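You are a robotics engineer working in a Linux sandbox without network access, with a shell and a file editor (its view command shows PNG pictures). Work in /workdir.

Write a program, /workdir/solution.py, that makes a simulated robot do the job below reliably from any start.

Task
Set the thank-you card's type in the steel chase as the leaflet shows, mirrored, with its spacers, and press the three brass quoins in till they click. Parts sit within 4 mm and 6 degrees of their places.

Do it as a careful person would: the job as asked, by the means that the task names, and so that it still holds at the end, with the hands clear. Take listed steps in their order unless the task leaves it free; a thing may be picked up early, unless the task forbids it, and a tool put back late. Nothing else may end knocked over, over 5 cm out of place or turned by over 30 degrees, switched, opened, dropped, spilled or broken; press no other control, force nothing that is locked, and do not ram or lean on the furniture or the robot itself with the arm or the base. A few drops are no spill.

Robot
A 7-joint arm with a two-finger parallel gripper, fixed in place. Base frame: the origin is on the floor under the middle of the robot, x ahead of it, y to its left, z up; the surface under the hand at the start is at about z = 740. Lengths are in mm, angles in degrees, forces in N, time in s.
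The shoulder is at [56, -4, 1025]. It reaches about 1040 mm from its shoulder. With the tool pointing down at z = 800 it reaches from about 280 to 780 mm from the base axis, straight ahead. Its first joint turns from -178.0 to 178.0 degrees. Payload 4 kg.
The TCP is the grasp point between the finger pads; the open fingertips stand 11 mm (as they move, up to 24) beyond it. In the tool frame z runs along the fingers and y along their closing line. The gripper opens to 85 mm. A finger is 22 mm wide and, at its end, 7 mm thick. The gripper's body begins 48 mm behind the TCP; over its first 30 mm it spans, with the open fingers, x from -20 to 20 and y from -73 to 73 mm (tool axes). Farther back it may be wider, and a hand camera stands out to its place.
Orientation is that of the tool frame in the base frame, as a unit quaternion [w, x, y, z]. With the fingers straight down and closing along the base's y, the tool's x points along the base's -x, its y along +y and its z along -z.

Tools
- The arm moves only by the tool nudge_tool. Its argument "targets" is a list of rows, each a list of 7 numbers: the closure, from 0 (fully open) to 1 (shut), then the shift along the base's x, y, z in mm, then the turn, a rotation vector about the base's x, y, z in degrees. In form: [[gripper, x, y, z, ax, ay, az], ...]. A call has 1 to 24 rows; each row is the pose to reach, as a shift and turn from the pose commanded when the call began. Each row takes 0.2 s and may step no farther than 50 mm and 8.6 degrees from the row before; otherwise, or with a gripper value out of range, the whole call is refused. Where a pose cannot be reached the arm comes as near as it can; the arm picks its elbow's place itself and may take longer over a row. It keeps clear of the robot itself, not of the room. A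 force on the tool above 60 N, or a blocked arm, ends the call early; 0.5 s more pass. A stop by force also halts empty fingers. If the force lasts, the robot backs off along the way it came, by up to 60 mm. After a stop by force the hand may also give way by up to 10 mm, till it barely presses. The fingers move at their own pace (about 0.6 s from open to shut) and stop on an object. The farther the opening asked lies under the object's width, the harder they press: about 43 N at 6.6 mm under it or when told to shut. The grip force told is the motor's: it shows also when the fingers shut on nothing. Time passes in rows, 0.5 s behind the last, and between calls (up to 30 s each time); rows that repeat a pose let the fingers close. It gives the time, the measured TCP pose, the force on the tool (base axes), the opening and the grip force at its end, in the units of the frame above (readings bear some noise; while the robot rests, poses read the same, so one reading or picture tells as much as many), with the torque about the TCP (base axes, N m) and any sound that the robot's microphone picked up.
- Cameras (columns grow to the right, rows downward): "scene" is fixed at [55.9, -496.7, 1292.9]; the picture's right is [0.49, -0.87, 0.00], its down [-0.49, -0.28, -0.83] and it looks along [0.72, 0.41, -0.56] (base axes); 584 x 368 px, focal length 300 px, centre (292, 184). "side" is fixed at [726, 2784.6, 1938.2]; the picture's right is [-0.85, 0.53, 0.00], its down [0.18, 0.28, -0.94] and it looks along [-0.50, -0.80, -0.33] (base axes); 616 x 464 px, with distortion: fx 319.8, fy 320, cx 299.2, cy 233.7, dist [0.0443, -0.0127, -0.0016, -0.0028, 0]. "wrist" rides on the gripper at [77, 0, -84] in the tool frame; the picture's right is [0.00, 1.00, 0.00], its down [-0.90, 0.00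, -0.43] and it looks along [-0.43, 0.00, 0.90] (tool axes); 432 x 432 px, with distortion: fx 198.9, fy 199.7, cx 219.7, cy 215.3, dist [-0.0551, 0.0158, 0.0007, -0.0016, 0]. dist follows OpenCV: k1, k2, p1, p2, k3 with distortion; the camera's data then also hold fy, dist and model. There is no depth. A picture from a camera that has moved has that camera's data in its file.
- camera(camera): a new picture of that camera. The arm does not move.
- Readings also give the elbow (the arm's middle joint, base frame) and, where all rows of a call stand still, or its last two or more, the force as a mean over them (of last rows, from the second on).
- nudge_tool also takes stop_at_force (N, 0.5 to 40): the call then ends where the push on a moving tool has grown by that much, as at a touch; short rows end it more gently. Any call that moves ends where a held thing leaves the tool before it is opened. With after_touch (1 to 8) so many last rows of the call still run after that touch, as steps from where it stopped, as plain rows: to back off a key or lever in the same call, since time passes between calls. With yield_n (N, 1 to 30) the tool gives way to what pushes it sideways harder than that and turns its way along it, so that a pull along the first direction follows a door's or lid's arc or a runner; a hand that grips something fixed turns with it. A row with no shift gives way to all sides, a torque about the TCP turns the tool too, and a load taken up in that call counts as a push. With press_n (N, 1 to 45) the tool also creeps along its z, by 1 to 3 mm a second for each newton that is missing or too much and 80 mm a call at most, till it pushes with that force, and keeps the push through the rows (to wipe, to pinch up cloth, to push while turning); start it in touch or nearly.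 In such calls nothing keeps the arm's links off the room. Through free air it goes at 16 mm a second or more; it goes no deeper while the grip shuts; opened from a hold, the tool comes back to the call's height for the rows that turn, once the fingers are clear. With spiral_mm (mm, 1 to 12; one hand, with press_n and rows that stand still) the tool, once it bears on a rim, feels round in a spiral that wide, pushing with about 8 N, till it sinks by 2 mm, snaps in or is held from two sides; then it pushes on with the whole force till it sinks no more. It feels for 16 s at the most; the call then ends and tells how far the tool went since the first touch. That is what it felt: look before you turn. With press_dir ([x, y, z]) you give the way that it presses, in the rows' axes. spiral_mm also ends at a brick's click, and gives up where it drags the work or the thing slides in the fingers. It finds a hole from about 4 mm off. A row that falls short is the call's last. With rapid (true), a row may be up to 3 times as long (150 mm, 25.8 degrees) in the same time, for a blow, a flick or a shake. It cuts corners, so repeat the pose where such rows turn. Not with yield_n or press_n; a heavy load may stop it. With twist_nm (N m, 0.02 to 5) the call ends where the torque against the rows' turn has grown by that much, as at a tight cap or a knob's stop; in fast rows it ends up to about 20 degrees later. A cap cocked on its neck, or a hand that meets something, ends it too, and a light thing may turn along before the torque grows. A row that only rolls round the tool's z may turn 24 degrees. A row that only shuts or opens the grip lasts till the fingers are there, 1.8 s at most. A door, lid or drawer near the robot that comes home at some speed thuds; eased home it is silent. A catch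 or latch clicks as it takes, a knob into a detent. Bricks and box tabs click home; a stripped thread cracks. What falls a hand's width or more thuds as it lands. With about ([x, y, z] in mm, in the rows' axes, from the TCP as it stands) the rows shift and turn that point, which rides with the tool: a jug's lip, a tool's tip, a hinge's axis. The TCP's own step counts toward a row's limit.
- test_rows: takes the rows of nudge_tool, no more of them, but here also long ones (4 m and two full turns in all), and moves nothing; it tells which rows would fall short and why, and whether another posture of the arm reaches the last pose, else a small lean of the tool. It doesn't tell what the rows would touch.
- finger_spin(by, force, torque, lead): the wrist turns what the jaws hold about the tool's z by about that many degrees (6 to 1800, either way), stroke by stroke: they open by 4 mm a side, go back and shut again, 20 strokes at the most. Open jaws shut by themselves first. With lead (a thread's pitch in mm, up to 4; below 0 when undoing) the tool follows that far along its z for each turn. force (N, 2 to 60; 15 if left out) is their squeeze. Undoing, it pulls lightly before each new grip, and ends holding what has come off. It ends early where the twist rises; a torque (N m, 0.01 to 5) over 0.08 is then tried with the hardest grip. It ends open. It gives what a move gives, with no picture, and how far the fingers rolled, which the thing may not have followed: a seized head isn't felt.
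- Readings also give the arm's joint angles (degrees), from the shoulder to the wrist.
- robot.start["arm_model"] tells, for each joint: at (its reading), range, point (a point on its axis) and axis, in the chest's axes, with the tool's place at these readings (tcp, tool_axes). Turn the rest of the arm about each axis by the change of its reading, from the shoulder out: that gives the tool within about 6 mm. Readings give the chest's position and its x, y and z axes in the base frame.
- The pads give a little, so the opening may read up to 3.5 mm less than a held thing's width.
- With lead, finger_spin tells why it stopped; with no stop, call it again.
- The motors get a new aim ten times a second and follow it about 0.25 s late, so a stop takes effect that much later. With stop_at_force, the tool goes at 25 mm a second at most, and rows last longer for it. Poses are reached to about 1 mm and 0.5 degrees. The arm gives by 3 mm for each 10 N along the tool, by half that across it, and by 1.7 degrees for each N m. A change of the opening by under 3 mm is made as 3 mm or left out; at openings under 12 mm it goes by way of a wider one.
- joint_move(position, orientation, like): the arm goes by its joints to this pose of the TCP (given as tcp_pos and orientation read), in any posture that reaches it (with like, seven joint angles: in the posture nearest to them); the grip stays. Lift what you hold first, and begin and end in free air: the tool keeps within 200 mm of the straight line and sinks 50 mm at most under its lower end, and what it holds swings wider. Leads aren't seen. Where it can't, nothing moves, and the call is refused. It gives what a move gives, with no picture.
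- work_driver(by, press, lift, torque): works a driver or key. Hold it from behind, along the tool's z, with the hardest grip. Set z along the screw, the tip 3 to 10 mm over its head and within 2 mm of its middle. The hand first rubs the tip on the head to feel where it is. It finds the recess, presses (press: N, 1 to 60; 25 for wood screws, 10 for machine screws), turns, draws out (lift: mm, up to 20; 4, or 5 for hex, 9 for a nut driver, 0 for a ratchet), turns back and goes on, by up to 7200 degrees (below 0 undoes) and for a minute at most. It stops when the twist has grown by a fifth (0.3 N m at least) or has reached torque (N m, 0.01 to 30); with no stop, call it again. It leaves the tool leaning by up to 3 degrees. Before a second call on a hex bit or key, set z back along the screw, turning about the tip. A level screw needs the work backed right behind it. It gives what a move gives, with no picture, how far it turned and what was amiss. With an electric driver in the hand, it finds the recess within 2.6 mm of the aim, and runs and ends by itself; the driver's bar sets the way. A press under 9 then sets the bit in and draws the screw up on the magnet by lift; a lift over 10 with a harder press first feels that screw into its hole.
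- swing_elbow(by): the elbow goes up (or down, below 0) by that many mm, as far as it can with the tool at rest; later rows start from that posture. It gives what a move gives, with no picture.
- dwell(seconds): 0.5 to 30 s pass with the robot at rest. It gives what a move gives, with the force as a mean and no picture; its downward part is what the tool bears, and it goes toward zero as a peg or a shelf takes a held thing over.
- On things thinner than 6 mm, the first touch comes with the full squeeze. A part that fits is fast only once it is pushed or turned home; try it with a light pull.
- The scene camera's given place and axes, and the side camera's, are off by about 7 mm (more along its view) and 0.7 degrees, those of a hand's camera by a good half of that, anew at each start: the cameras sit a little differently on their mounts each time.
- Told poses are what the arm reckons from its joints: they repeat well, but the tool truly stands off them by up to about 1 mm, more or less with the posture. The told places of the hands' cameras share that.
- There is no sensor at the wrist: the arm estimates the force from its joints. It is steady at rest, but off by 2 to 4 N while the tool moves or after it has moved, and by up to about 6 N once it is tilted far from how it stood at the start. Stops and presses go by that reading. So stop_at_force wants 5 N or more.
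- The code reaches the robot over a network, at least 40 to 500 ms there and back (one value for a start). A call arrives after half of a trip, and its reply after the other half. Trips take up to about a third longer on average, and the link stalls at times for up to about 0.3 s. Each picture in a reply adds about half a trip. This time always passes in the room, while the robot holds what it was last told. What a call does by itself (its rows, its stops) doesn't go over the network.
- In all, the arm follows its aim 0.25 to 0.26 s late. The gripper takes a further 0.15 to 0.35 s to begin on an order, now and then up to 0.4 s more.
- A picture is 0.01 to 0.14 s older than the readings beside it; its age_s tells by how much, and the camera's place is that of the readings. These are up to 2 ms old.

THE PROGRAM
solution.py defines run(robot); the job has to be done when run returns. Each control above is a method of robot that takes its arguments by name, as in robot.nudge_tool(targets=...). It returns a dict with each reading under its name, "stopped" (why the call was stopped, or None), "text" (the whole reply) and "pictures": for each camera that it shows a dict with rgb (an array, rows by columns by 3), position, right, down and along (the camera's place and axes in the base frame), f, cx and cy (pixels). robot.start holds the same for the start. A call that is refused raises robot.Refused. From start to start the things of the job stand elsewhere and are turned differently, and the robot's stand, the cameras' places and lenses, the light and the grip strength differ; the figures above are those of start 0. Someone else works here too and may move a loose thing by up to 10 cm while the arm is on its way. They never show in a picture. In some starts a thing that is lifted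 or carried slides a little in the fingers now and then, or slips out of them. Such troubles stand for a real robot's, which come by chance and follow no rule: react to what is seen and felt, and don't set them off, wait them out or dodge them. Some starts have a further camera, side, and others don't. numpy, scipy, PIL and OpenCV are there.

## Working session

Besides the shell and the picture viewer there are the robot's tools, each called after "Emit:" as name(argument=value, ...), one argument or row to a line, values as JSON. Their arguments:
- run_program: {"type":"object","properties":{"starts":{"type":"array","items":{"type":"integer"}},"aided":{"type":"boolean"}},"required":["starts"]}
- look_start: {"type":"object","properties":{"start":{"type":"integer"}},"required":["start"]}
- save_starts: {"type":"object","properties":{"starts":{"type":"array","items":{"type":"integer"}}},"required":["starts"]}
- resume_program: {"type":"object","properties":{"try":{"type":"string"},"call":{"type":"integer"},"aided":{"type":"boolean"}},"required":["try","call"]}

Start 0 reads:
time: 0.0
tcp_pos: [458.2, 40.9, 1080.4]
orientation: [0.0, 0.001, 1.0, 0.0]
wrist_force: [0.0, 0.0, 0.0]
ft_torque: [0.0, 0.0, 0.0]
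width: 85.1
grip_force: 0.0
joint angles: [-42.9, 38.9, -91.9, 84.6, 39.0, 95.3, 134.7]
elbow: [241.9, -184.9, 1356.1]
chest position: [-0.1, 0.0, 1024.8]
chest axes: [[1.0, -0.0004, 0.0], [0.0004, 1.0, 0.0], [0.0, 0.0, 1.0]]
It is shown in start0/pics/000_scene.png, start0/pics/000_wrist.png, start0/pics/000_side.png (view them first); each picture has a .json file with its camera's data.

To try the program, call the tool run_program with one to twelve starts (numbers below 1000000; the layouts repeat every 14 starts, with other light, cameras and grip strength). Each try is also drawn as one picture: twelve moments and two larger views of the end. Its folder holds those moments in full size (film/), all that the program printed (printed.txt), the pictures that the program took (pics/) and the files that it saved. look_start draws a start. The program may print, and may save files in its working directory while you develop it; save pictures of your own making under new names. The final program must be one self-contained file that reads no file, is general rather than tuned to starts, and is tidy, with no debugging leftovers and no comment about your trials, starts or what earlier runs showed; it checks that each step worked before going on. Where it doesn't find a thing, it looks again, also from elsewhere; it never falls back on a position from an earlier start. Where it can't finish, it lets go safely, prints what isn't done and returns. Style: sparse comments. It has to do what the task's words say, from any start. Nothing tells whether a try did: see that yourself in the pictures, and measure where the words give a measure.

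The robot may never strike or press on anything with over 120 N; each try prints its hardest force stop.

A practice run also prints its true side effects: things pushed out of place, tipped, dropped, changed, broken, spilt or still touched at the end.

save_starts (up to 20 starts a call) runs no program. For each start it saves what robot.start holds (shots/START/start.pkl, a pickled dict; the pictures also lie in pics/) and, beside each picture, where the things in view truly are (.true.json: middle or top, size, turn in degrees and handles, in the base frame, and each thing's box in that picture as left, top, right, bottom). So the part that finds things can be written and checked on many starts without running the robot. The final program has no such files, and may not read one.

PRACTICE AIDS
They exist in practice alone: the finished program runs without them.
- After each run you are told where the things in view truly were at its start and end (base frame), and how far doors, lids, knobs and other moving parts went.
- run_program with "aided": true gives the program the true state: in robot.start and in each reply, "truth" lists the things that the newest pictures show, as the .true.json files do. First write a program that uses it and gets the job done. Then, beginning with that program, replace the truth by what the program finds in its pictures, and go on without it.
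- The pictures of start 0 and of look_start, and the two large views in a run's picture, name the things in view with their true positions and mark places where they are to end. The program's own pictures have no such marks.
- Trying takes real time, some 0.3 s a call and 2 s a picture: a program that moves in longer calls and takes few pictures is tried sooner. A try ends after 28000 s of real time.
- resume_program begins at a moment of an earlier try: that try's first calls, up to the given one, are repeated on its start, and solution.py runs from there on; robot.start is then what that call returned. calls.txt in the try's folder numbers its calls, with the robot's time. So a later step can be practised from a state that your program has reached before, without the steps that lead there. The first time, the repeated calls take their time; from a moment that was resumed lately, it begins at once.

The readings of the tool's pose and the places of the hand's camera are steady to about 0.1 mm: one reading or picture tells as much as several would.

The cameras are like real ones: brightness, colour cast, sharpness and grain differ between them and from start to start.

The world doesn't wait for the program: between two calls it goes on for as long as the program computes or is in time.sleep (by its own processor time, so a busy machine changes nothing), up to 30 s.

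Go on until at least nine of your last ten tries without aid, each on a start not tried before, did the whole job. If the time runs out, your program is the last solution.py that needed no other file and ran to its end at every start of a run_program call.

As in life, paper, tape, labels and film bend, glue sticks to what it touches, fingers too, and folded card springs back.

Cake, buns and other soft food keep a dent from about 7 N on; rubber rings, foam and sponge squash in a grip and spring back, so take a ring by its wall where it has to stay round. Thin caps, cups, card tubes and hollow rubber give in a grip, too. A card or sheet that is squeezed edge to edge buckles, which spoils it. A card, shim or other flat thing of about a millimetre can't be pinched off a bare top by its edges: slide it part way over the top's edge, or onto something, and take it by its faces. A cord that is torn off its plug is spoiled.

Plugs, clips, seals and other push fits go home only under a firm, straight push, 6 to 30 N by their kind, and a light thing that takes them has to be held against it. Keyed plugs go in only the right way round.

```bash
cd /workdir; ls -laR . | head -50; cat start0/pics/*.json
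```

```text
.:
total 16
drwxr-xr-x  4 agent agent 4096 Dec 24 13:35 .
drwxr-xr-x 22 root  root  4096 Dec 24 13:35 ..
drwxr-xr-x  2 agent agent 4096 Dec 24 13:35 pics
drwxr-xr-x  3 agent agent 4096 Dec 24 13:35 start0

./pics:
total 8
drwxr-xr-x 2 agent agent 4096 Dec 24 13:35 .
drwxr-xr-x 4 agent agent 4096 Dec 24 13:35 ..

./start0:
total 12
drwxr-xr-x 3 agent agent 4096 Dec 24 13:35 .
drwxr-xr-x 4 agent agent 4096 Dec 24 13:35 ..
drwxr-xr-x 2 agent agent 4096 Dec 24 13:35 pics

./start0/pics:
total 1092
drwxr-xr-x 2 agent agent   4096 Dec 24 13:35 .
drwxr-xr-x 3 agent agent   4096 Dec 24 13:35 ..
-rw-r--r-- 1 agent agent    194 Jan  1  1970 000_scene.json
-rw-r--r-- 1 agent agent 359662 Jan  1  1970 000_scene.png
-rw-r--r-- 1 agent agent    275 Jan  1  1970 000_side.json
-rw-r--r-- 1 agent agent 475983 Jan  1  1970 000_side.png
-rw-r--r-- 1 agent agent    270 Jan  1  1970 000_wrist.json
-rw-r--r-- 1 agent agent 254921 Jan  1  1970 000_wrist.png
{"position": [55.9, -496.7, 1292.9], "right": [0.4913, -0.871, 0.0], "down": [-0.4903, -0.2766, -0.8265], "along": [0.7199, 0.4061, -0.5629], "f": 299.9, "cx": 292.0, "cy": 184.0, "age_s": 0.05}{"position": [726.0, 2784.6, 1938.2], "right": [-0.8455, 0.534, 0.0], "down": [0.1778, 0.2815, -0.943], "along": [-0.5036, -0.7972, -0.3329], "f": 319.8, "cx": 299.2, "cy": 233.7, "fy": 320.0, "dist": [0.0443, -0.0127, -0.0016, -0.0028, 0], "model": "radial", "age_s": 0.048}{"position": [381.5, 40.4, 1165.7], "right": [0.001, 1.0, 0.0008], "down": [0.9024, -0.0012, 0.4311], "along": [0.4311, 0.0004, -0.9024], "f": 198.9, "cx": 219.7, "cy": 215.3, "fy": 199.7, "dist": [-0.0551, 0.0158, 0.0007, -0.0016, 0], "model": "radial", "age_s": 0.053}
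```

View /workdir/start0/pics/000_scene.png

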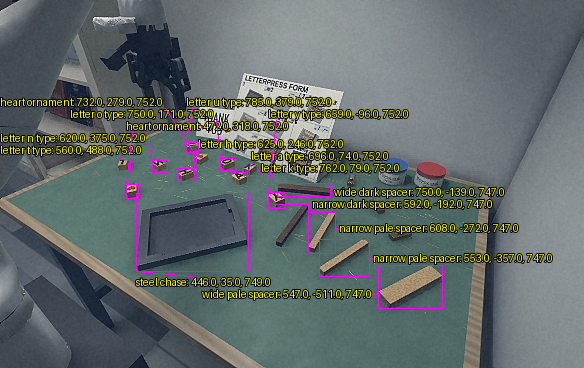

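View /workdir/start0/pics/000_wrist.png

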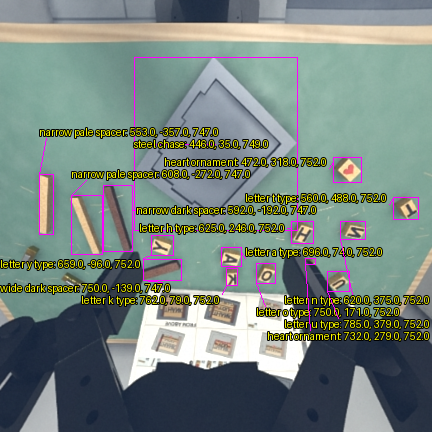

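View /workdir/start0/pics/000_side.png

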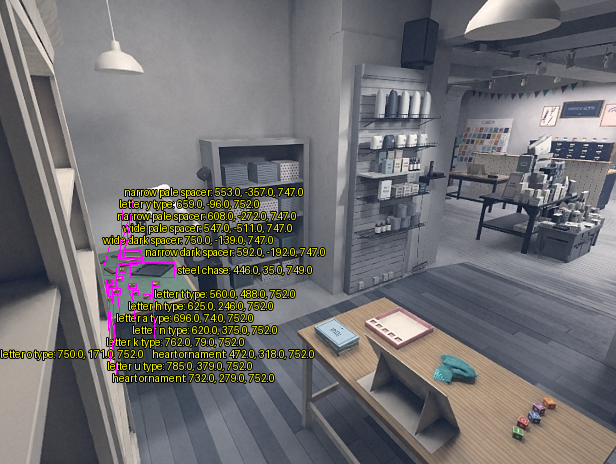

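Emit:
save_starts(
  starts=[0,1,2,3,4,5,6,7,8,9,10,11,12,13],
)

```text
shots/0: start.pkl, pics/000_scene.true.json, pics/000_wrist.true.json, pics/000_side.true.json
shots/1: start.pkl, pics/000_scene.true.json, pics/000_wrist.true.json
shots/2: start.pkl, pics/000_scene.true.json, pics/000_wrist.true.json, pics/000_side.true.json
shots/3: start.pkl, pics/000_scene.true.json, pics/000_wrist.true.json, pics/000_side.true.json
shots/4: start.pkl, pics/000_scene.true.json, pics/000_wrist.true.json
shots/5: start.pkl, pics/000_scene.true.json, pics/000_wrist.true.json, pics/000_side.true.json
shots/6: start.pkl, pics/000_scene.true.json, pics/000_wrist.true.json, pics/000_side.true.json
shots/7: start.pkl, pics/000_scene.true.json, pics/000_wrist.true.json, pics/000_side.true.json
shots/8: start.pkl, pics/000_scene.true.json, pics/000_wrist.true.json, pics/000_side.true.json
shots/9: start.pkl, pics/000_scene.true.json, pics/000_wrist.true.json
shots/10: start.pkl, pics/000_scene.true.json, pics/000_wrist.true.json
shots/11: start.pkl, pics/000_scene.true.json, pics/000_wrist.true.json, pics/000_side.true.json
shots/12: start.pkl, pics/000_scene.true.json, pics/000_wrist.true.json, pics/000_side.true.json
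shots/13: start.pkl, pics/000_scene.true.json, pics/000_wrist.true.json
```

```bash
cd /workdir; ls -R shots | head -40; cat shots/0/pics/*scene*.true.json; nproc; free -g; python3 -c "import cv2,scipy,numpy,sys;print(cv2.__version__,scipy.__version__,numpy.__version__,sys.version)"
```

```text
shots:
0
1
10
11
12
13
2
3
4
5
6
7
8
9

shots/0:
pics
start.pkl

shots/0/pics:
000_scene.json
000_scene.png
000_scene.true.json
000_side.json
000_side.png
000_side.true.json
000_wrist.json
000_wrist.png
000_wrist.true.json

shots/1:
pics
start.pkl

shots/1/pics:
000_scene.json
000_scene.png
000_scene.true.json
000_wrist.json
{"time_s": 0.0, "things": [{"name": "steel chase", "centre": [446.0, 35.0, 749.0], "size": [254.0, 213.0, 19.0], "yaw": -41.0, "tilt": 0, "foot_top_z": [740.0, 759.0], "box": [136, 193, 248, 271]}, {"name": "wide dark spacer", "centre": [750.0, -139.0, 747.0], "size": [166.0, 25.0, 15.0], "yaw": 110.0, "tilt": 0, "foot_top_z": [740.0, 755.0], "box": [277, 183, 330, 196]}, {"name": "narrow dark spacer", "centre": [592.0, -192.0, 747.0], "size": [166.0, 17.0, 15.0], "yaw": 4.0, "tilt": 0, "foot_top_z": [740.0, 755.0], "box": [275, 204, 308, 247]}, {"name": "wide pale spacer", "centre": [547.0, -511.0, 747.0], "size": [151.0, 34.0, 15.0], "yaw": -32.0, "tilt": 0, "foot_top_z": [740.0, 755.0], "box": [378, 265, 442, 308]}, {"name": "letter t type", "centre": [560.0, 488.0, 752.0], "size": [27.0, 42.0, 23.0], "yaw": -46.0, "tilt": 0, "foot_top_z": [740.0, 763.0], "box": [117, 159, 130, 171]}, {"name": "letter h type", "centre": [625.0, 246.0, 752.0], "size": [32.0, 42.0, 23.0], "yaw": -108.0, "tilt": 0, "foot_top_z": [740.0, 763.0], "box": [178, 168, 194, 181]}, {"name": "letter a type", "centre": [696.0, 74.0, 752.0], "size": [33.0, 42.0, 23.0], "yaw": -14.0, "tilt":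 0, "foot_top_z": [740.0, 763.0], "box": [231, 172, 247, 185]}, {"name": "letter n type", "centre": [620.0, 375.0, 752.0], "size": [30.0, 42.0, 23.0], "yaw": -11.0, "tilt": 0, "foot_top_z": [740.0, 763.0], "box": [152, 160, 167, 172]}, {"name": "letter k type", "centre": [762.0, 79.0, 752.0], "size": [28.0, 42.0, 23.0], "yaw": 93.0, "tilt": 0, "foot_top_z": [740.0, 763.0], "box": [243, 163, 257, 175]}, {"name": "narrow pale spacer", "centre": [608.0, -272.0, 747.0], "size": [151.0, 17.0, 15.0], "yaw": 4.0, "tilt": 0, "foot_top_z": [740.0, 755.0], "box": [308, 212, 335, 253]}, {"name": "heart ornament", "centre": [472.0, 318.0, 752.0], "size": [29.0, 42.0, 23.0], "yaw": 144.0, "tilt": 0, "foot_top_z": [740.0, 763.0], "box": [126, 184, 138, 198]}, {"name": "letter y type", "centre": [659.0, -96.0, 752.0], "size": [32.0, 42.0, 23.0], "yaw": 155.0, "tilt": 0, "foot_top_z": [740.0, 763.0], "box": [268, 192, 285, 208]}, {"name": "letter o type", "centre": [750.0, 171.0, 752.0], "size": [31.0, 42.0, 23.0], "yaw": -109.0, "tilt": 0, "foot_top_z": [740.0, 763.0], "box": [220, 158, 235, 170]}, {"name": "letter u type", "centre": [785.0, 379.0, 752.0], "size": [29.0, 42.0, 23.0], "yaw": -134.0, "tilt": 0, "foot_top_z": [740.0, 763.0], "box": [186, 142, 198, 152]}, {"name": "heart ornament", "centre": [732.0, 279.0, 752.0], "size": [29.0, 42.0, 23.0], "yaw": 90.0, "tilt": 0, "foot_top_z": [740.0, 763.0], "box": [194, 153, 209, 165]}, {"name": "narrow pale spacer", "centre": [553.0, -357.0, 747.0], "size": [151.0, 17.0, 15.0], "yaw": -22.0, "tilt": 0, "foot_top_z": [740.0, 755.0], "box": [319, 239, 369, 276]}]}2
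               total        used        free      shared  buff/cache   available
Mem:               3           0           3           0           0           3
Swap:              0           0           0
4.12.0 1.16.1 2.3.5 3.13.15 (main, Aug  5 2026, 12:25:43) [GCC 15.3.0]
```

```bash
cd /workdir; mkdir -p v; cat > t1.py <<'E'
import pickle,json,cv2,numpy as np
s=pickle.load(open('shots/0/start.pkl','rb'))
for k,v in s.items():
    if k!='pictures': print(k,v)
for k,v in s['pictures'].items(): print(k,{a:b for a,b in v.items() if a!='rgb'})
for i in range(14):
    s=pickle.load(open(f'shots/{i}/start.pkl','rb'))
    print(i,s['tcp_pos'],s['orientation'],s.get('chest_position'), {k:(v['position'],v['f'],v['rgb'].shape) for k,v in s['pictures'].items()})
    seen={}
    for c in ('scene','wrist'):
        for t in json.load(open(f'shots/{i}/pics/000_{c}.true.json'))['things']:
            seen[(t['name'],tuple(t['centre']))]=t
    for t in seen.values(): print('    ',t['name'],t['centre'],t['size'],t['yaw'])
im=cv2.imread('shots/0/pics/000_scene.png'); cv2.imwrite('v/a.png',cv2.resize(im,None,fx=3,fy=3,interpolation=cv2.INTER_CUBIC))
im=cv2.imread('shots/0/pics/000_wrist.png'); cv2.imwrite('v/b.png',cv2.resize(im,None,fx=3,fy=3,interpolation=cv2.INTER_CUBIC))
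E
python3 t1.py
```

```text
stopped None
text time: 0.0
tcp_pos: [458.2, 40.9, 1080.4]
orientation: [0.0, 0.001, 1.0, 0.0]
wrist_force: [0.0, 0.0, 0.0]
ft_torque: [0.0, 0.0, 0.0]
width: 85.1
grip_force: 0.0
joint angles: [-42.9, 38.9, -91.9, 84.6, 39.0, 95.3, 134.7]
elbow: [241.9, -184.9, 1356.1]
chest position: [-0.1, 0.0, 1024.8]
chest axes: [[1.0, -0.0004, 0.0], [0.0004, 1.0, 0.0], [0.0, 0.0, 1.0]]
time 0.0
tcp_pos [458.2, 40.9, 1080.4]
orientation [0.0, 0.001, 1.0, 0.0]
wrist_force [0.0, 0.0, 0.0]
ft_torque [0.0, 0.0, 0.0]
width 85.1
grip_force 0.0
joint angles [-42.9, 38.9, -91.9, 84.6, 39.0, 95.3, 134.7]
elbow [241.9, -184.9, 1356.1]
chest position [-0.1, 0.0, 1024.8]
chest axes [[1.0, -0.0004, 0.0], [0.0004, 1.0, 0.0], [0.0, 0.0, 1.0]]
arm_model {'at': [-42.87, 38.85, -91.89, 84.65, 39.02, 95.31, 134.67], 'range': [[-175.0, 175.0], [-126.0, 126.0], [-175.0, 175.0], [2.0, 145.0], [-175.0, 175.0], [-117.0, 117.0], [-175.0, 175.0]], 'point': [[60.0, 0.0, -128.4], [56.3, -3.9, 0.0], [148.7, -98.4, 163.8], [241.7, -185.0, 331.7], [384.0, -34.4, 355.1], [458.2, 40.6, 365.0], [458.1, 40.9, 197.5]], 'axis': [[0.0, 0.0, 1.0], [0.6803, 0.7329, 0.0], [-0.4598, 0.4268, -0.7788], [-0.593, 0.5053, 0.627], [-0.7011, -0.707, -0.0933], [-0.7101, 0.7041, 0.0001], [-0.0005, -0.0006, 1.0]], 'slides': [False, False, False, False, False, False, False], 'tcp': [458.2, 41.0, 55.5], 'tool_axes': [[-1.0, 0.0017, -0.0005], [0.0017, 1.0, 0.0006], [0.0005, 0.0006, -1.0]]}
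scene {'position': array([  55.9, -496.7, 1292.9]), 'right': array([ 0.4913, -0.871 ,  0.    ]), 'down': array([-0.4903, -0.2766, -0.8265]), 'along': array([ 0.7199,  0.4061, -0.5629]), 'f': 299.9, 'cx': 292.0, 'cy': 184.0, 'age_s': 0.05}
wrist {'position': array([ 381.5,   40.4, 1165.7]), 'right': array([1.e-03, 1.e+00, 8.e-04]), 'down': array([ 0.9024, -0.0012,  0.4311]), 'along': array([ 4.311e-01,  4.000e-04, -9.024e-01]), 'f': 198.9, 'cx': 219.7, 'cy': 215.3, 'fy': 199.7, 'dist': array([-0.0551,  0.0158,  0.0007, -0.0016,  0.    ]), 'model': 'radial', 'age_s': 0.053}
side {'position': array([ 726. , 2784.6, 1938.2]), 'right': array([-0.8455,  0.534 ,  0.    ]), 'down': array([ 0.1778,  0.2815, -0.943 ]), 'along': array([-0.5036, -0.7972, -0.3329]), 'f': 319.8, 'cx': 299.2, 'cy': 233.7, 'fy': 320.0, 'dist': array([ 0.0443, -0.0127, -0.0016, -0.0028,  0.    ]), 'model': 'radial', 'age_s': 0.048}
0 [458.2, 40.9, 1080.4] [0.0, 0.001, 1.0, 0.0] None {'scene': (array([  55.9, -496.7, 1292.9]), 299.9, (368, 584, 3)), 'wrist': (array([ 381.5,   40.4, 1165.7]), 198.9, (432, 432, 3)), 'side': (array([ 726. , 2784.6, 1938.2]), 319.8, (464, 616, 3))}
     steel chase [446.0, 35.0, 749.0] [254.0, 213.0, 19.0] -41.0
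     wide dark spacer [750.0, -139.0, 747.0] [166.0, 25.0, 15.0] 110.0
     narrow dark spacer [592.0, -192.0, 747.0] [166.0, 17.0, 15.0] 4.0
     wide pale spacer [547.0, -511.0, 747.0] [151.0, 34.0, 15.0] -32.0
     letter t type [560.0, 488.0, 752.0] [27.0, 42.0, 23.0] -46.0
     letter h type [625.0, 246.0, 752.0] [32.0, 42.0, 23.0] -108.0
     letter a type [696.0, 74.0, 752.0] [33.0, 42.0, 23.0] -14.0
     letter n type [620.0, 375.0, 752.0] [30.0, 42.0, 23.0] -11.0
     letter k type [762.0, 79.0, 752.0] [28.0, 42.0, 23.0] 93.0
     narrow pale spacer [608.0, -272.0, 747.0] [151.0, 17.0, 15.0] 4.0
     heart ornament [472.0, 318.0, 752.0] [29.0, 42.0, 23.0] 144.0
     letter y type [659.0, -96.0, 752.0] [32.0, 42.0, 23.0] 155.0
     letter o type [750.0, 171.0, 752.0] [31.0, 42.0, 23.0] -109.0
     letter u type [785.0, 379.0, 752.0] [29.0, 42.0, 23.0] -134.0
     heart ornament [732.0, 279.0, 752.0] [29.0, 42.0, 23.0] 90.0
     narrow pale spacer [553.0, -357.0, 747.0] [151.0, 17.0, 15.0] -22.0
1 [505.5, -11.1, 987.7] [0.0, 0.0, 1.0, 0.0] None {'scene': (array([ 225. , -497.6, 1291. ]), 243.1, (368, 584, 3)), 'wrist': (array([ 428.6,  -11.5, 1072.9]), 198.9, (432, 432, 3))}
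     steel chase [624.0, -101.0, 749.0] [254.0, 213.0, 19.0] -90.0
     wide dark spacer [582.0, -426.0, 747.0] [166.0, 25.0, 15.0] -180.0
     narrow dark spacer [580.0, -281.0, 747.0] [166.0, 17.0, 15.0] -175.0
     wide pale spacer [937.0, -336.0, 747.0] [151.0, 34.0, 15.0] -175.0
     letter t type [579.0, 225.0, 752.0] [27.0, 42.0, 23.0] -48.0
     letter h type [467.0, 203.0, 752.0] [32.0, 42.0, 23.0] -81.0
     letter a type [432.0, 74.0, 752.0] [33.0, 42.0, 23.0] -20.0
     letter n type [469.0, -83.0, 752.0] [30.0, 42.0, 23.0] 165.0
     letter k type [643.0, 92.0, 752.0] [28.0, 42.0, 23.0] 131.0
     narrow pale spacer [504.0, -348.0, 747.0] [151.0, 17.0, 15.0] 12.0
     heart ornament [560.0, 115.0, 752.0] [29.0, 42.0, 23.0] -46.0
     letter y type [779.0, 80.0, 752.0] [32.0, 42.0, 23.0] 154.0
     letter o type [786.0, -35.0, 752.0] [31.0, 42.0, 23.0] -127.0
     letter u type [644.0, 311.0, 752.0] [29.0, 42.0, 23.0] -89.0
     heart ornament [448.0, -15.0, 752.0] [29.0, 42.0, 23.0] -172.0
     narrow pale spacer [687.0, -555.0, 747.0] [151.0, 17.0, 15.0] 166.0
2 [499.9, 6.1, 1027.6] [0.0, 0.001, 1.0, 0.0] None {'scene': (array([ 404.,  647., 1451.]), 231.1, (368, 584, 3)), 'wrist': (array([ 423.1,    6.5, 1113.1]), 198.9, (432, 432, 3)), 'side': (array([ 352.2, 3118.5, 2340.4]), 281.2, (464, 616, 3))}
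     steel chase [473.0, -94.0, 749.0] [254.0, 213.0, 19.0] -5.0
     wide dark spacer [868.0, -348.0, 747.0] [166.0, 25.0, 15.0] -94.0
     narrow dark spacer [719.0, -168.0, 747.0] [166.0, 17.0, 15.0] 22.0
     wide pale spacer [450.0, -371.0, 747.0] [151.0, 34.0, 15.0] -172.0
     letter t type [678.0, 115.0, 752.0] [27.0, 42.0, 23.0] 89.0
     letter h type [484.0, 381.0, 752.0] [32.0, 42.0, 23.0] -137.0
     letter a type [776.0, -6.0, 752.0] [33.0, 42.0, 23.0] -173.0
     letter n type [797.0, 362.0, 752.0] [30.0, 42.0, 23.0] 178.0
     letter k type [651.0, 348.0, 752.0] [28.0, 42.0, 23.0] 105.0
     narrow pale spacer [514.0, -267.0, 747.0] [151.0, 17.0, 15.0] 15.0
     heart ornament [634.0, 468.0, 752.0] [29.0, 42.0, 23.0] 144.0
     letter y type [552.0, 321.0, 752.0] [32.0, 42.0, 23.0] -170.0
     letter o type [608.0, 236.0, 752.0] [31.0, 42.0, 23.0] -170.0
     letter u type [482.0, 237.0, 752.0] [29.0, 42.0, 23.0] 23.0
     heart ornament [655.0, -68.0, 752.0] [29.0, 42.0, 23.0] -130.0
     narrow pale spacer [561.0, -473.0, 747.0] [151.0, 17.0, 15.0] -18.0
3 [246.2, 354.1, 991.4] [0.0, 0.0, 1.0, 0.0] None {'scene': (array([ 224.9,  646.6, 1451.9]), 290.0, (368, 584, 3)), 'wrist': (array([ 169.4,  353.9, 1076.9]), 198.9, (432, 432, 3)), 'side': (array([-7827.2,  3687. ,  2214.8]), 249.0, (464, 616, 3))}
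     steel chase [452.0, -22.0, 749.0] [254.0, 213.0, 19.0] -178.0
     wide dark spacer [579.0, -302.0, 747.0] [166.0, 25.0, 15.0] -11.0
     narrow dark spacer [712.0, -150.0, 747.0] [166.0, 17.0, 15.0] 3.0
     wide pale spacer [771.0, -400.0, 747.0] [151.0, 34.0, 15.0] 33.0
     letter t type [754.0, 112.0, 752.0] [27.0, 42.0, 23.0] 108.0
     letter h type [599.0, 272.0, 752.0] [32.0, 42.0, 23.0] -109.0
     letter a type [801.0, -3.0, 752.0] [33.0, 42.0, 23.0] 140.0
     letter n type [788.0, 180.0, 752.0] [30.0, 42.0, 23.0] -151.0
     letter k type [510.0, 161.0, 752.0] [28.0, 42.0, 23.0] -83.0
     narrow pale spacer [607.0, -216.0, 747.0] [151.0, 17.0, 15.0] 9.0
     heart ornament [582.0, 156.0, 752.0] [29.0, 42.0, 23.0] -58.0
     letter y type [585.0, 437.0, 752.0] [32.0, 42.0, 23.0] 122.0
     letter o type [443.0, 374.0, 752.0] [31.0, 42.0, 23.0] 93.0
     letter u type [440.0, 472.0, 752.0] [29.0, 42.0, 23.0] 68.0
     heart ornament [414.0, 273.0, 752.0] [29.0, 42.0, 23.0] -152.0
     narrow pale spacer [590.0, -400.0, 747.0] [151.0, 17.0, 15.0] 8.0
4 [539.5, -61.0, 978.1] [0.001, 0.0, 1.0, 0.0] None {'scene': (array([  54.2,  643.8, 1293.9]), 232.3, (368, 584, 3)), 'wrist': (array([ 462.4,  -61. , 1063.3]), 198.9, (432, 432, 3))}
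     steel chase [624.0, -151.0, 749.0] [254.0, 213.0, 19.0] -90.0
     wide dark spacer [598.0, -441.0, 747.0] [166.0, 25.0, 15.0] 3.0
     narrow dark spacer [647.0, -308.0, 747.0] [166.0, 17.0, 15.0] 3.0
     wide pale spacer [519.0, -682.0, 747.0] [151.0, 34.0, 15.0] 29.0
     letter t type [634.0, 210.0, 752.0] [27.0, 42.0, 23.0] 178.0
     letter h type [373.0, 109.0, 752.0] [32.0, 42.0, 23.0] 40.0
     letter a type [654.0, 304.0, 752.0] [33.0, 42.0, 23.0] 90.0
     letter n type [780.0, 101.0, 752.0] [30.0, 42.0, 23.0] 27.0
     letter k type [593.0, 92.0, 752.0] [28.0, 42.0, 23.0] -1.0
     narrow pale spacer [598.0, -374.0, 747.0] [151.0, 17.0, 15.0] -10.0
     heart ornament [443.0, 39.0, 752.0] [29.0, 42.0, 23.0] 18.0
     letter y type [444.0, -71.0, 752.0] [32.0, 42.0, 23.0] 171.0
     letter o type [694.0, 88.0, 752.0] [31.0, 42.0, 23.0] 84.0
     letter u type [474.0, 122.0, 752.0] [29.0, 42.0, 23.0] -83.0
     heart ornament [573.0, 210.0, 752.0] [29.0, 42.0, 23.0] 149.0
     narrow pale spacer [395.0, -314.0, 747.0] [151.0, 17.0, 15.0] -114.0
5 [488.7, -238.1, 1032.4] [0.001, 0.0, 1.0, 0.0] None {'scene': (array([ 403.3,  644.7, 1291.7]), 280.5, (368, 584, 3)), 'wrist': (array([ 411.6, -238.3, 1117.7]), 198.9, (432, 432, 3)), 'side': (array([ 443.3, 2484.2, 1883.8]), 629.7, (464, 616, 3))}
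     steel chase [636.0, 14.0, 749.0] [254.0, 213.0, 19.0] -84.0
     wide dark spacer [618.0, -292.0, 747.0] [166.0, 25.0, 15.0] 1.0
     narrow dark spacer [695.0, -237.0, 747.0] [166.0, 17.0, 15.0] -171.0
     wide pale spacer [570.0, -485.0, 747.0] [151.0, 34.0, 15.0] -165.0
     letter t type [721.0, 204.0, 752.0] [27.0, 42.0, 23.0] 44.0
     letter h type [621.0, 419.0, 752.0] [32.0, 42.0, 23.0] 137.0
     letter a type [582.0, 303.0, 752.0] [33.0, 42.0, 23.0] 23.0
     letter n type [448.0, 28.0, 752.0] [30.0, 42.0, 23.0] -33.0
     letter k type [725.0, 270.0, 752.0] [28.0, 42.0, 23.0] -142.0
     narrow pale spacer [385.0, -28.0, 747.0] [151.0, 17.0, 15.0] -82.0
     heart ornament [372.0, 205.0, 752.0] [29.0, 42.0, 23.0] 13.0
     letter y type [684.0, 349.0, 752.0] [32.0, 42.0, 23.0] -8.0
     letter o type [627.0, 208.0, 752.0] [31.0, 42.0, 23.0] -176.0
     letter u type [440.0, 93.0, 752.0] [29.0, 42.0, 23.0] 87.0
     heart ornament [357.0, 369.0, 752.0] [29.0, 42.0, 23.0] -101.0
     narrow pale spacer [493.0, -362.0, 747.0] [151.0, 17.0, 15.0] -24.0
6 [398.4, 212.7, 1063.6] [0.0, 0.002, 1.0, 0.002] None {'scene': (array([  54.8,  494.6, 1293.2]), 264.2, (368, 584, 3)), 'wrist': (array([ 321.6,  212.2, 1149.2]), 198.9, (432, 432, 3)), 'side': (array([-7486.7,  3355.6,  2280.5]), 212.8, (464, 616, 3))}
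     steel chase [627.0, -146.0, 749.0] [254.0, 213.0, 19.0] -90.0
     wide dark spacer [790.0, -485.0, 747.0] [166.0, 25.0, 15.0] -175.0
     narrow dark spacer [413.0, -326.0, 747.0] [166.0, 17.0, 15.0] -20.0
     wide pale spacer [757.0, -606.0, 747.0] [151.0, 34.0, 15.0] -11.0
     letter t type [709.0, 266.0, 752.0] [27.0, 42.0, 23.0] -29.0
     letter h type [526.0, 155.0, 752.0] [32.0, 42.0, 23.0] -147.0
     letter a type [665.0, 141.0, 752.0] [33.0, 42.0, 23.0] -172.0
     letter n type [525.0, 228.0, 752.0] [30.0, 42.0, 23.0] -16.0
     letter k type [522.0, 63.0, 752.0] [28.0, 42.0, 23.0] 10.0
     narrow pale spacer [640.0, -349.0, 747.0] [151.0, 17.0, 15.0] -164.0
     heart ornament [374.0, -61.0, 752.0] [29.0, 42.0, 23.0] -61.0
     letter y type [678.0, 53.0, 752.0] [32.0, 42.0, 23.0] -114.0
     letter o type [602.0, 196.0, 752.0] [31.0, 42.0, 23.0] -19.0
     letter u type [610.0, 352.0, 752.0] [29.0, 42.0, 23.0] -172.0
     heart ornament [766.0, 19.0, 752.0] [29.0, 42.0, 23.0] 171.0
     narrow pale spacer [551.0, -543.0, 747.0] [151.0, 17.0, 15.0] 5.0
7 [459.4, 24.4, 1032.0] [0.0, 0.0, 1.0, 0.0] None {'scene': (array([ 403.1, -497.5, 1290.3]), 199.9, (368, 584, 3)), 'wrist': (array([ 382.6,   24.4, 1117.5]), 198.9, (432, 432, 3)), 'side': (array([ 563.2, 2886.8, 1827.9]), 286.7, (464, 616, 3))}
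     steel chase [550.0, -62.0, 749.0] [254.0, 213.0, 19.0] -171.0
     wide dark spacer [639.0, -346.0, 747.0] [166.0, 25.0, 15.0] -4.0
     narrow dark spacer [606.0, -252.0, 747.0] [166.0, 17.0, 15.0] 0.0
     wide pale spacer [656.0, -566.0, 747.0] [151.0, 34.0, 15.0] -107.0
     letter t type [438.0, 412.0, 752.0] [27.0, 42.0, 23.0] -67.0
     letter h type [743.0, 392.0, 752.0] [32.0, 42.0, 23.0] -12.0
     letter a type [576.0, 193.0, 752.0] [33.0, 42.0, 23.0] -158.0
     letter n type [482.0, 259.0, 752.0] [30.0, 42.0, 23.0] -175.0
     letter k type [735.0, -144.0, 752.0] [28.0, 42.0, 23.0] 148.0
     narrow pale spacer [612.0, -292.0, 747.0] [151.0, 17.0, 15.0] -1.0
     heart ornament [769.0, 146.0, 752.0] [29.0, 42.0, 23.0] 0.0
     letter y type [781.0, 59.0, 752.0] [32.0, 42.0, 23.0] -12.0
     letter o type [585.0, 385.0, 752.0] [31.0, 42.0, 23.0] 166.0
     letter u type [494.0, 129.0, 752.0] [29.0, 42.0, 23.0] 34.0
     heart ornament [664.0, 157.0, 752.0] [29.0, 42.0, 23.0] -54.0
     narrow pale spacer [646.0, -412.0, 747.0] [151.0, 17.0, 15.0] 17.0
8 [437.2, 143.3, 1039.6] [0.0, 0.0, 1.0, 0.0] None {'scene': (array([  55.9,  495.7, 1293.9]), 254.7, (368, 584, 3)), 'wrist': (array([ 360.3,  142.7, 1124.9]), 198.9, (432, 432, 3)), 'side': (array([ 184.4, 3249.9, 2042.5]), 266.0, (464, 616, 3))}
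     steel chase [510.0, -46.0, 749.0] [254.0, 213.0, 19.0] -91.0
     wide dark spacer [692.0, -333.0, 747.0] [166.0, 25.0, 15.0] 3.0
     narrow dark spacer [730.0, -150.0, 747.0] [166.0, 17.0, 15.0] 42.0
     wide pale spacer [650.0, -603.0, 747.0] [151.0, 34.0, 15.0] -9.0
     letter t type [576.0, 343.0, 752.0] [27.0, 42.0, 23.0] -177.0
     letter h type [361.0, 242.0, 752.0] [32.0, 42.0, 23.0] -148.0
     letter a type [682.0, 144.0, 752.0] [33.0, 42.0, 23.0] 129.0
     letter n type [676.0, 254.0, 752.0] [30.0, 42.0, 23.0] 118.0
     letter k type [507.0, 313.0, 752.0] [28.0, 42.0, 23.0] 91.0
     narrow pale spacer [774.0, -543.0, 747.0] [151.0, 17.0, 15.0] -76.0
     heart ornament [780.0, 149.0, 752.0] [29.0, 42.0, 23.0] -32.0
     letter y type [702.0, -38.0, 752.0] [32.0, 42.0, 23.0] 66.0
     letter o type [788.0, 61.0, 752.0] [31.0, 42.0, 23.0] 178.0
     letter u type [392.0, 144.0, 752.0] [29.0, 42.0, 23.0] -134.0
     heart ornament [593.0, 168.0, 752.0] [29.0, 42.0, 23.0] -156.0
     narrow pale spacer [522.0, -432.0, 747.0] [151.0, 17.0, 15.0] -40.0
9 [457.2, -53.1, 1079.1] [0.0, 0.001, 1.0, 0.0] None {'scene': (array([ 398.7,  496.6, 1450.2]), 226.9, (368, 584, 3)), 'wrist': (array([ 379.9,  -52.5, 1164.3]), 198.9, (432, 432, 3))}
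     steel chase [446.0, 41.0, 749.0] [254.0, 213.0, 19.0] 3.0
     wide dark spacer [829.0, -314.0, 747.0] [166.0, 25.0, 15.0] 93.0
     narrow dark spacer [664.0, -103.0, 747.0] [166.0, 17.0, 15.0] 84.0
     wide pale spacer [545.0, -536.0, 747.0] [151.0, 34.0, 15.0] 131.0
     letter t type [639.0, 394.0, 752.0] [27.0, 42.0, 23.0] -76.0
     letter h type [392.0, 400.0, 752.0] [32.0, 42.0, 23.0] 142.0
     letter a type [788.0, 319.0, 752.0] [33.0, 42.0, 23.0] 122.0
     letter n type [628.0, 139.0, 752.0] [30.0, 42.0, 23.0] 53.0
     letter k type [687.0, 306.0, 752.0] [28.0, 42.0, 23.0] 62.0
     narrow pale spacer [539.0, -278.0, 747.0] [151.0, 17.0, 15.0] -2.0
     heart ornament [528.0, 398.0, 752.0] [29.0, 42.0, 23.0] -96.0
     letter y type [793.0, 22.0, 752.0] [32.0, 42.0, 23.0] -95.0
     letter o type [540.0, 219.0, 752.0] [31.0, 42.0, 23.0] 32.0
     letter u type [515.0, 535.0, 752.0] [29.0, 42.0, 23.0] 9.0
     heart ornament [710.0, 166.0, 752.0] [29.0, 42.0, 23.0] -166.0
     narrow pale spacer [482.0, -218.0, 747.0] [151.0, 17.0, 15.0] 17.0
10 [295.1, -352.3, 1019.1] [0.001, 0.001, 1.0, 0.0] None {'scene': (array([  56.4,  497.5, 1292.6]), 211.0, (368, 584, 3)), 'wrist': (array([ 218.3, -351.9, 1104.1]), 198.9, (432, 432, 3))}
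     steel chase [638.0, -164.0, 749.0] [254.0, 213.0, 19.0] -87.0
     wide dark spacer [541.0, -492.0, 747.0] [166.0, 25.0, 15.0] -175.0
     narrow dark spacer [627.0, -337.0, 747.0] [166.0, 17.0, 15.0] -169.0
     wide pale spacer [705.0, -536.0, 747.0] [151.0, 34.0, 15.0] 65.0
     letter t type [526.0, 291.0, 752.0] [27.0, 42.0, 23.0] -33.0
     letter h type [707.0, 93.0, 752.0] [32.0, 42.0, 23.0] -170.0
     letter a type [642.0, 23.0, 752.0] [33.0, 42.0, 23.0] 118.0
     letter n type [509.0, 89.0, 752.0] [30.0, 42.0, 23.0] 31.0
     letter k type [418.0, -189.0, 752.0] [28.0, 42.0, 23.0] 159.0
     narrow pale spacer [432.0, -375.0, 747.0] [151.0, 17.0, 15.0] 156.0
     heart ornament [620.0, 247.0, 752.0] [29.0, 42.0, 23.0] -162.0
     letter y type [488.0, 181.0, 752.0] [32.0, 42.0, 23.0] -40.0
     letter o type [397.0, -90.0, 752.0] [31.0, 42.0, 23.0] 58.0
     letter u type [764.0, 23.0, 752.0] [29.0, 42.0, 23.0] 42.0
     heart ornament [561.0, 159.0, 752.0] [29.0, 42.0, 23.0] -152.0
     narrow pale spacer [796.0, -515.0, 747.0] [151.0, 17.0, 15.0] 100.0
11 [251.9, 385.6, 1032.6] [0.001, 0.0, 1.0, 0.0] None {'scene': (array([ 401.1,  645.1, 1290.5]), 267.6, (368, 584, 3)), 'wrist': (array([ 174.9,  385.1, 1118.2]), 198.9, (432, 432, 3)), 'side': (array([ 180.8, 2817.9, 2292.7]), 629.7, (464, 616, 3))}
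     steel chase [624.0, 99.0, 749.0] [254.0, 213.0, 19.0] -90.0
     wide dark spacer [761.0, -263.0, 747.0] [166.0, 25.0, 15.0] 108.0
     narrow dark spacer [656.0, -275.0, 747.0] [166.0, 17.0, 15.0] -77.0
     wide pale spacer [477.0, -353.0, 747.0] [151.0, 34.0, 15.0] -160.0
     letter t type [563.0, 281.0, 752.0] [27.0, 42.0, 23.0] -151.0
     letter h type [668.0, 392.0, 752.0] [32.0, 42.0, 23.0] -179.0
     letter a type [567.0, 561.0, 752.0] [33.0, 42.0, 23.0] -174.0
     letter n type [382.0, 487.0, 752.0] [30.0, 42.0, 23.0] 141.0
     letter k type [562.0, 481.0, 752.0] [28.0, 42.0, 23.0] 155.0
     narrow pale spacer [602.0, -162.0, 747.0] [151.0, 17.0, 15.0] 1.0
     heart ornament [451.0, 283.0, 752.0] [29.0, 42.0, 23.0] 123.0
     letter y type [765.0, 276.0, 752.0] [32.0, 42.0, 23.0] -60.0
     letter o type [378.0, 212.0, 752.0] [31.0, 42.0, 23.0] -95.0
     letter u type [426.0, 134.0, 752.0] [29.0, 42.0, 23.0] -27.0
     heart ornament [466.0, 357.0, 752.0] [29.0, 42.0, 23.0] -47.0
     narrow pale spacer [493.0, -228.0, 747.0] [151.0, 17.0, 15.0] -11.0
12 [448.4, -101.3, 1033.8] [0.0, 0.001, 1.0, 0.0] None {'scene': (array([  54. ,  644.9, 1292.1]), 290.5, (368, 584, 3)), 'wrist': (array([ 371.4, -101.4, 1119.6]), 198.9, (432, 432, 3)), 'side': (array([-7222.7,  3584.1,  2304.2]), 213.6, (464, 616, 3))}
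     steel chase [624.0, -101.0, 749.0] [254.0, 213.0, 19.0] -90.0
     wide dark spacer [634.0, -414.0, 747.0] [166.0, 25.0, 15.0] 86.0
     narrow dark spacer [682.0, -298.0, 747.0] [166.0, 17.0, 15.0] -179.0
     wide pale spacer [725.0, -412.0, 747.0] [151.0, 34.0, 15.0] 92.0
     letter t type [573.0, 185.0, 752.0] [27.0, 42.0, 23.0] 74.0
     letter h type [745.0, 192.0, 752.0] [32.0, 42.0, 23.0] 160.0
     letter a type [683.0, 99.0, 752.0] [33.0, 42.0, 23.0] -40.0
     letter n type [575.0, 88.0, 752.0] [30.0, 42.0, 23.0] -30.0
     letter k type [651.0, 350.0, 752.0] [28.0, 42.0, 23.0] -74.0
     narrow pale spacer [441.0, -78.0, 747.0] [151.0, 17.0, 15.0] -120.0
     heart ornament [406.0, 60.0, 752.0] [29.0, 42.0, 23.0] 61.0
     letter y type [748.0, 70.0, 752.0] [32.0, 42.0, 23.0] -173.0
     letter o type [556.0, 300.0, 752.0] [31.0, 42.0, 23.0] 107.0
     letter u type [468.0, 327.0, 752.0] [29.0, 42.0, 23.0] 107.0
     heart ornament [331.0, 16.0, 752.0] [29.0, 42.0, 23.0] 115.0
     narrow pale spacer [500.0, -327.0, 747.0] [151.0, 17.0, 15.0] -25.0
13 [461.1, 21.8, 1059.7] [0.001, 0.001, 1.0, 0.001] None {'scene': (array([ 403.5,  644.9, 1292.1]), 285.7, (368, 584, 3)), 'wrist': (array([ 384. ,   22.3, 1145.3]), 198.9, (432, 432, 3))}
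     steel chase [482.0, -56.0, 749.0] [254.0, 213.0, 19.0] -177.0
     wide dark spacer [838.0, -442.0, 747.0] [166.0, 25.0, 15.0] 112.0
     narrow dark spacer [574.0, -245.0, 747.0] [166.0, 17.0, 15.0] 5.0
     wide pale spacer [663.0, -449.0, 747.0] [151.0, 34.0, 15.0] 61.0
     letter t type [712.0, 227.0, 752.0] [27.0, 42.0, 23.0] -87.0
     letter h type [571.0, 314.0, 752.0] [32.0, 42.0, 23.0] -61.0
     letter a type [730.0, 339.0, 752.0] [33.0, 42.0, 23.0] 163.0
     letter n type [540.0, 452.0, 752.0] [30.0, 42.0, 23.0] -108.0
     letter k type [780.0, 94.0, 752.0] [28.0, 42.0, 23.0] 150.0
     narrow pale spacer [381.0, -232.0, 747.0] [151.0, 17.0, 15.0] 10.0
     heart ornament [577.0, 382.0, 752.0] [29.0, 42.0, 23.0] 163.0
     letter y type [691.0, 164.0, 752.0] [32.0, 42.0, 23.0] -29.0
     letter o type [532.0, 106.0, 752.0] [31.0, 42.0, 23.0] 2.0
     letter u type [620.0, 236.0, 752.0] [29.0, 42.0, 23.0] 84.0
     heart ornament [791.0, 275.0, 752.0] [29.0, 42.0, 23.0] 162.0
     narrow pale spacer [503.0, -446.0, 747.0] [151.0, 17.0, 15.0] -109.0
```

View /workdir/v/a.png

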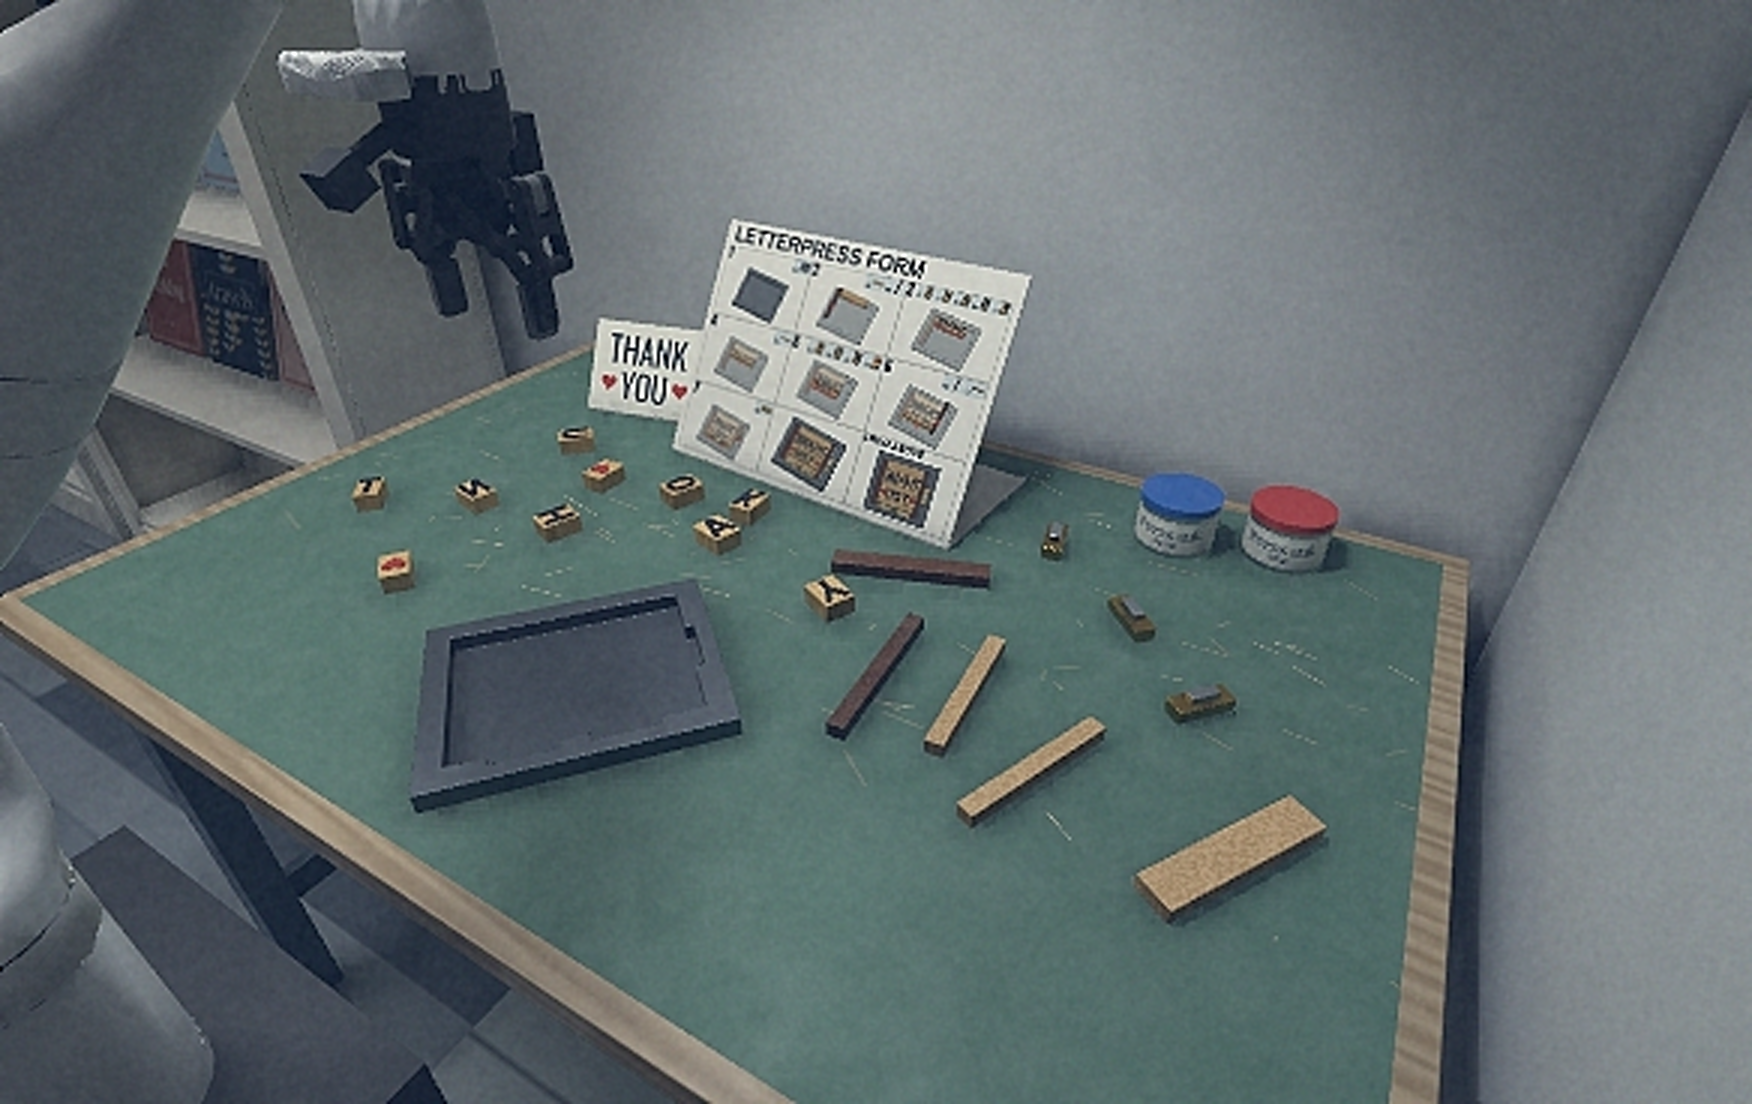

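View /workdir/v/b.png

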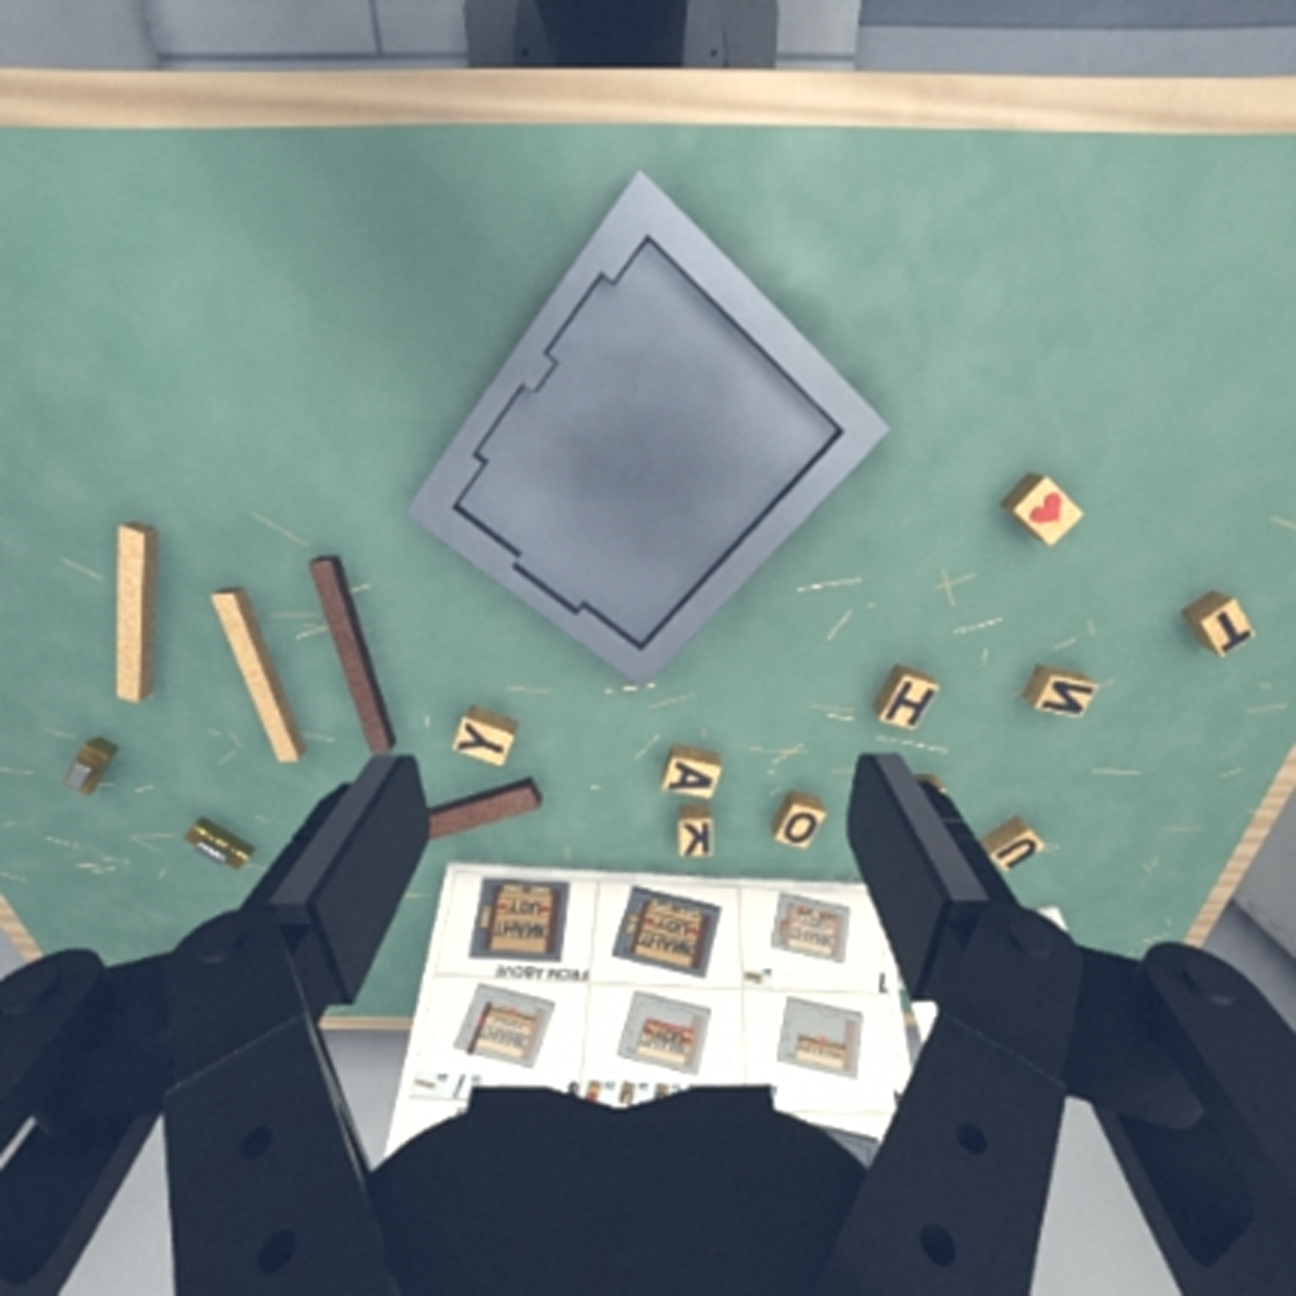

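```bash
cd /workdir; cat > t2.py <<'E'
import pickle,json,cv2,numpy as np
s=pickle.load(open('shots/0/start.pkl','rb'))
def ray(c,u,v):
    K=np.array([[c['f'],0,c['cx']],[0,c.get('fy',c['f']),c['cy']],[0,0,1]])
    p=cv2.undistortPoints(np.array([[[u,v]]],float),K,np.array(c.get('dist',[0]*5),float))[0,0]
    return c['position'],p[0]*c['right']+p[1]*c['down']+c['along']
def hit(c,u,v,z):
    o,d=ray(c,u,v); return o+d*(z-o[2])/d[2]
sc=s['pictures']['scene'];w=s['pictures']['wrist']
print(hit(sc,675/3,450/3,740),hit(sc,950/3,545/3,740),hit(sc,1027/3,478/3,740))
print(hit(w,448/3,865/3,740))
for u,v in [(1055,540),(1132,617),(1200,702),(1180,545),(1290,560),(590,407)]: print(hit(sc,u/3,v/3,748))
ims=[cv2.imread(f'shots/{i}/pics/000_scene.png') for i in range(14)]
cv2.imwrite('v/a.png',np.vstack([np.hstack(ims[i:i+3]) for i in range(1,13,3)]))
E
python3 t2.py
```

```text
[840.38562833 248.09861692 740.        ] [ 815.12242252 -162.2466162   740.        ] [ 997.30302833 -180.91883399  740.        ]
[ 819.41080095 -164.43883195  740.        ]
[ 869.66758383 -263.1903671   748.        ]
[ 777.28990016 -375.67690478  748.        ]
[ 689.75377263 -460.67894319  748.        ]
[ 927.12215467 -385.11961167  748.        ]
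[ 955.65640606 -493.97963747  748.        ]
[870.96353315 425.91392528 748.        ]
```

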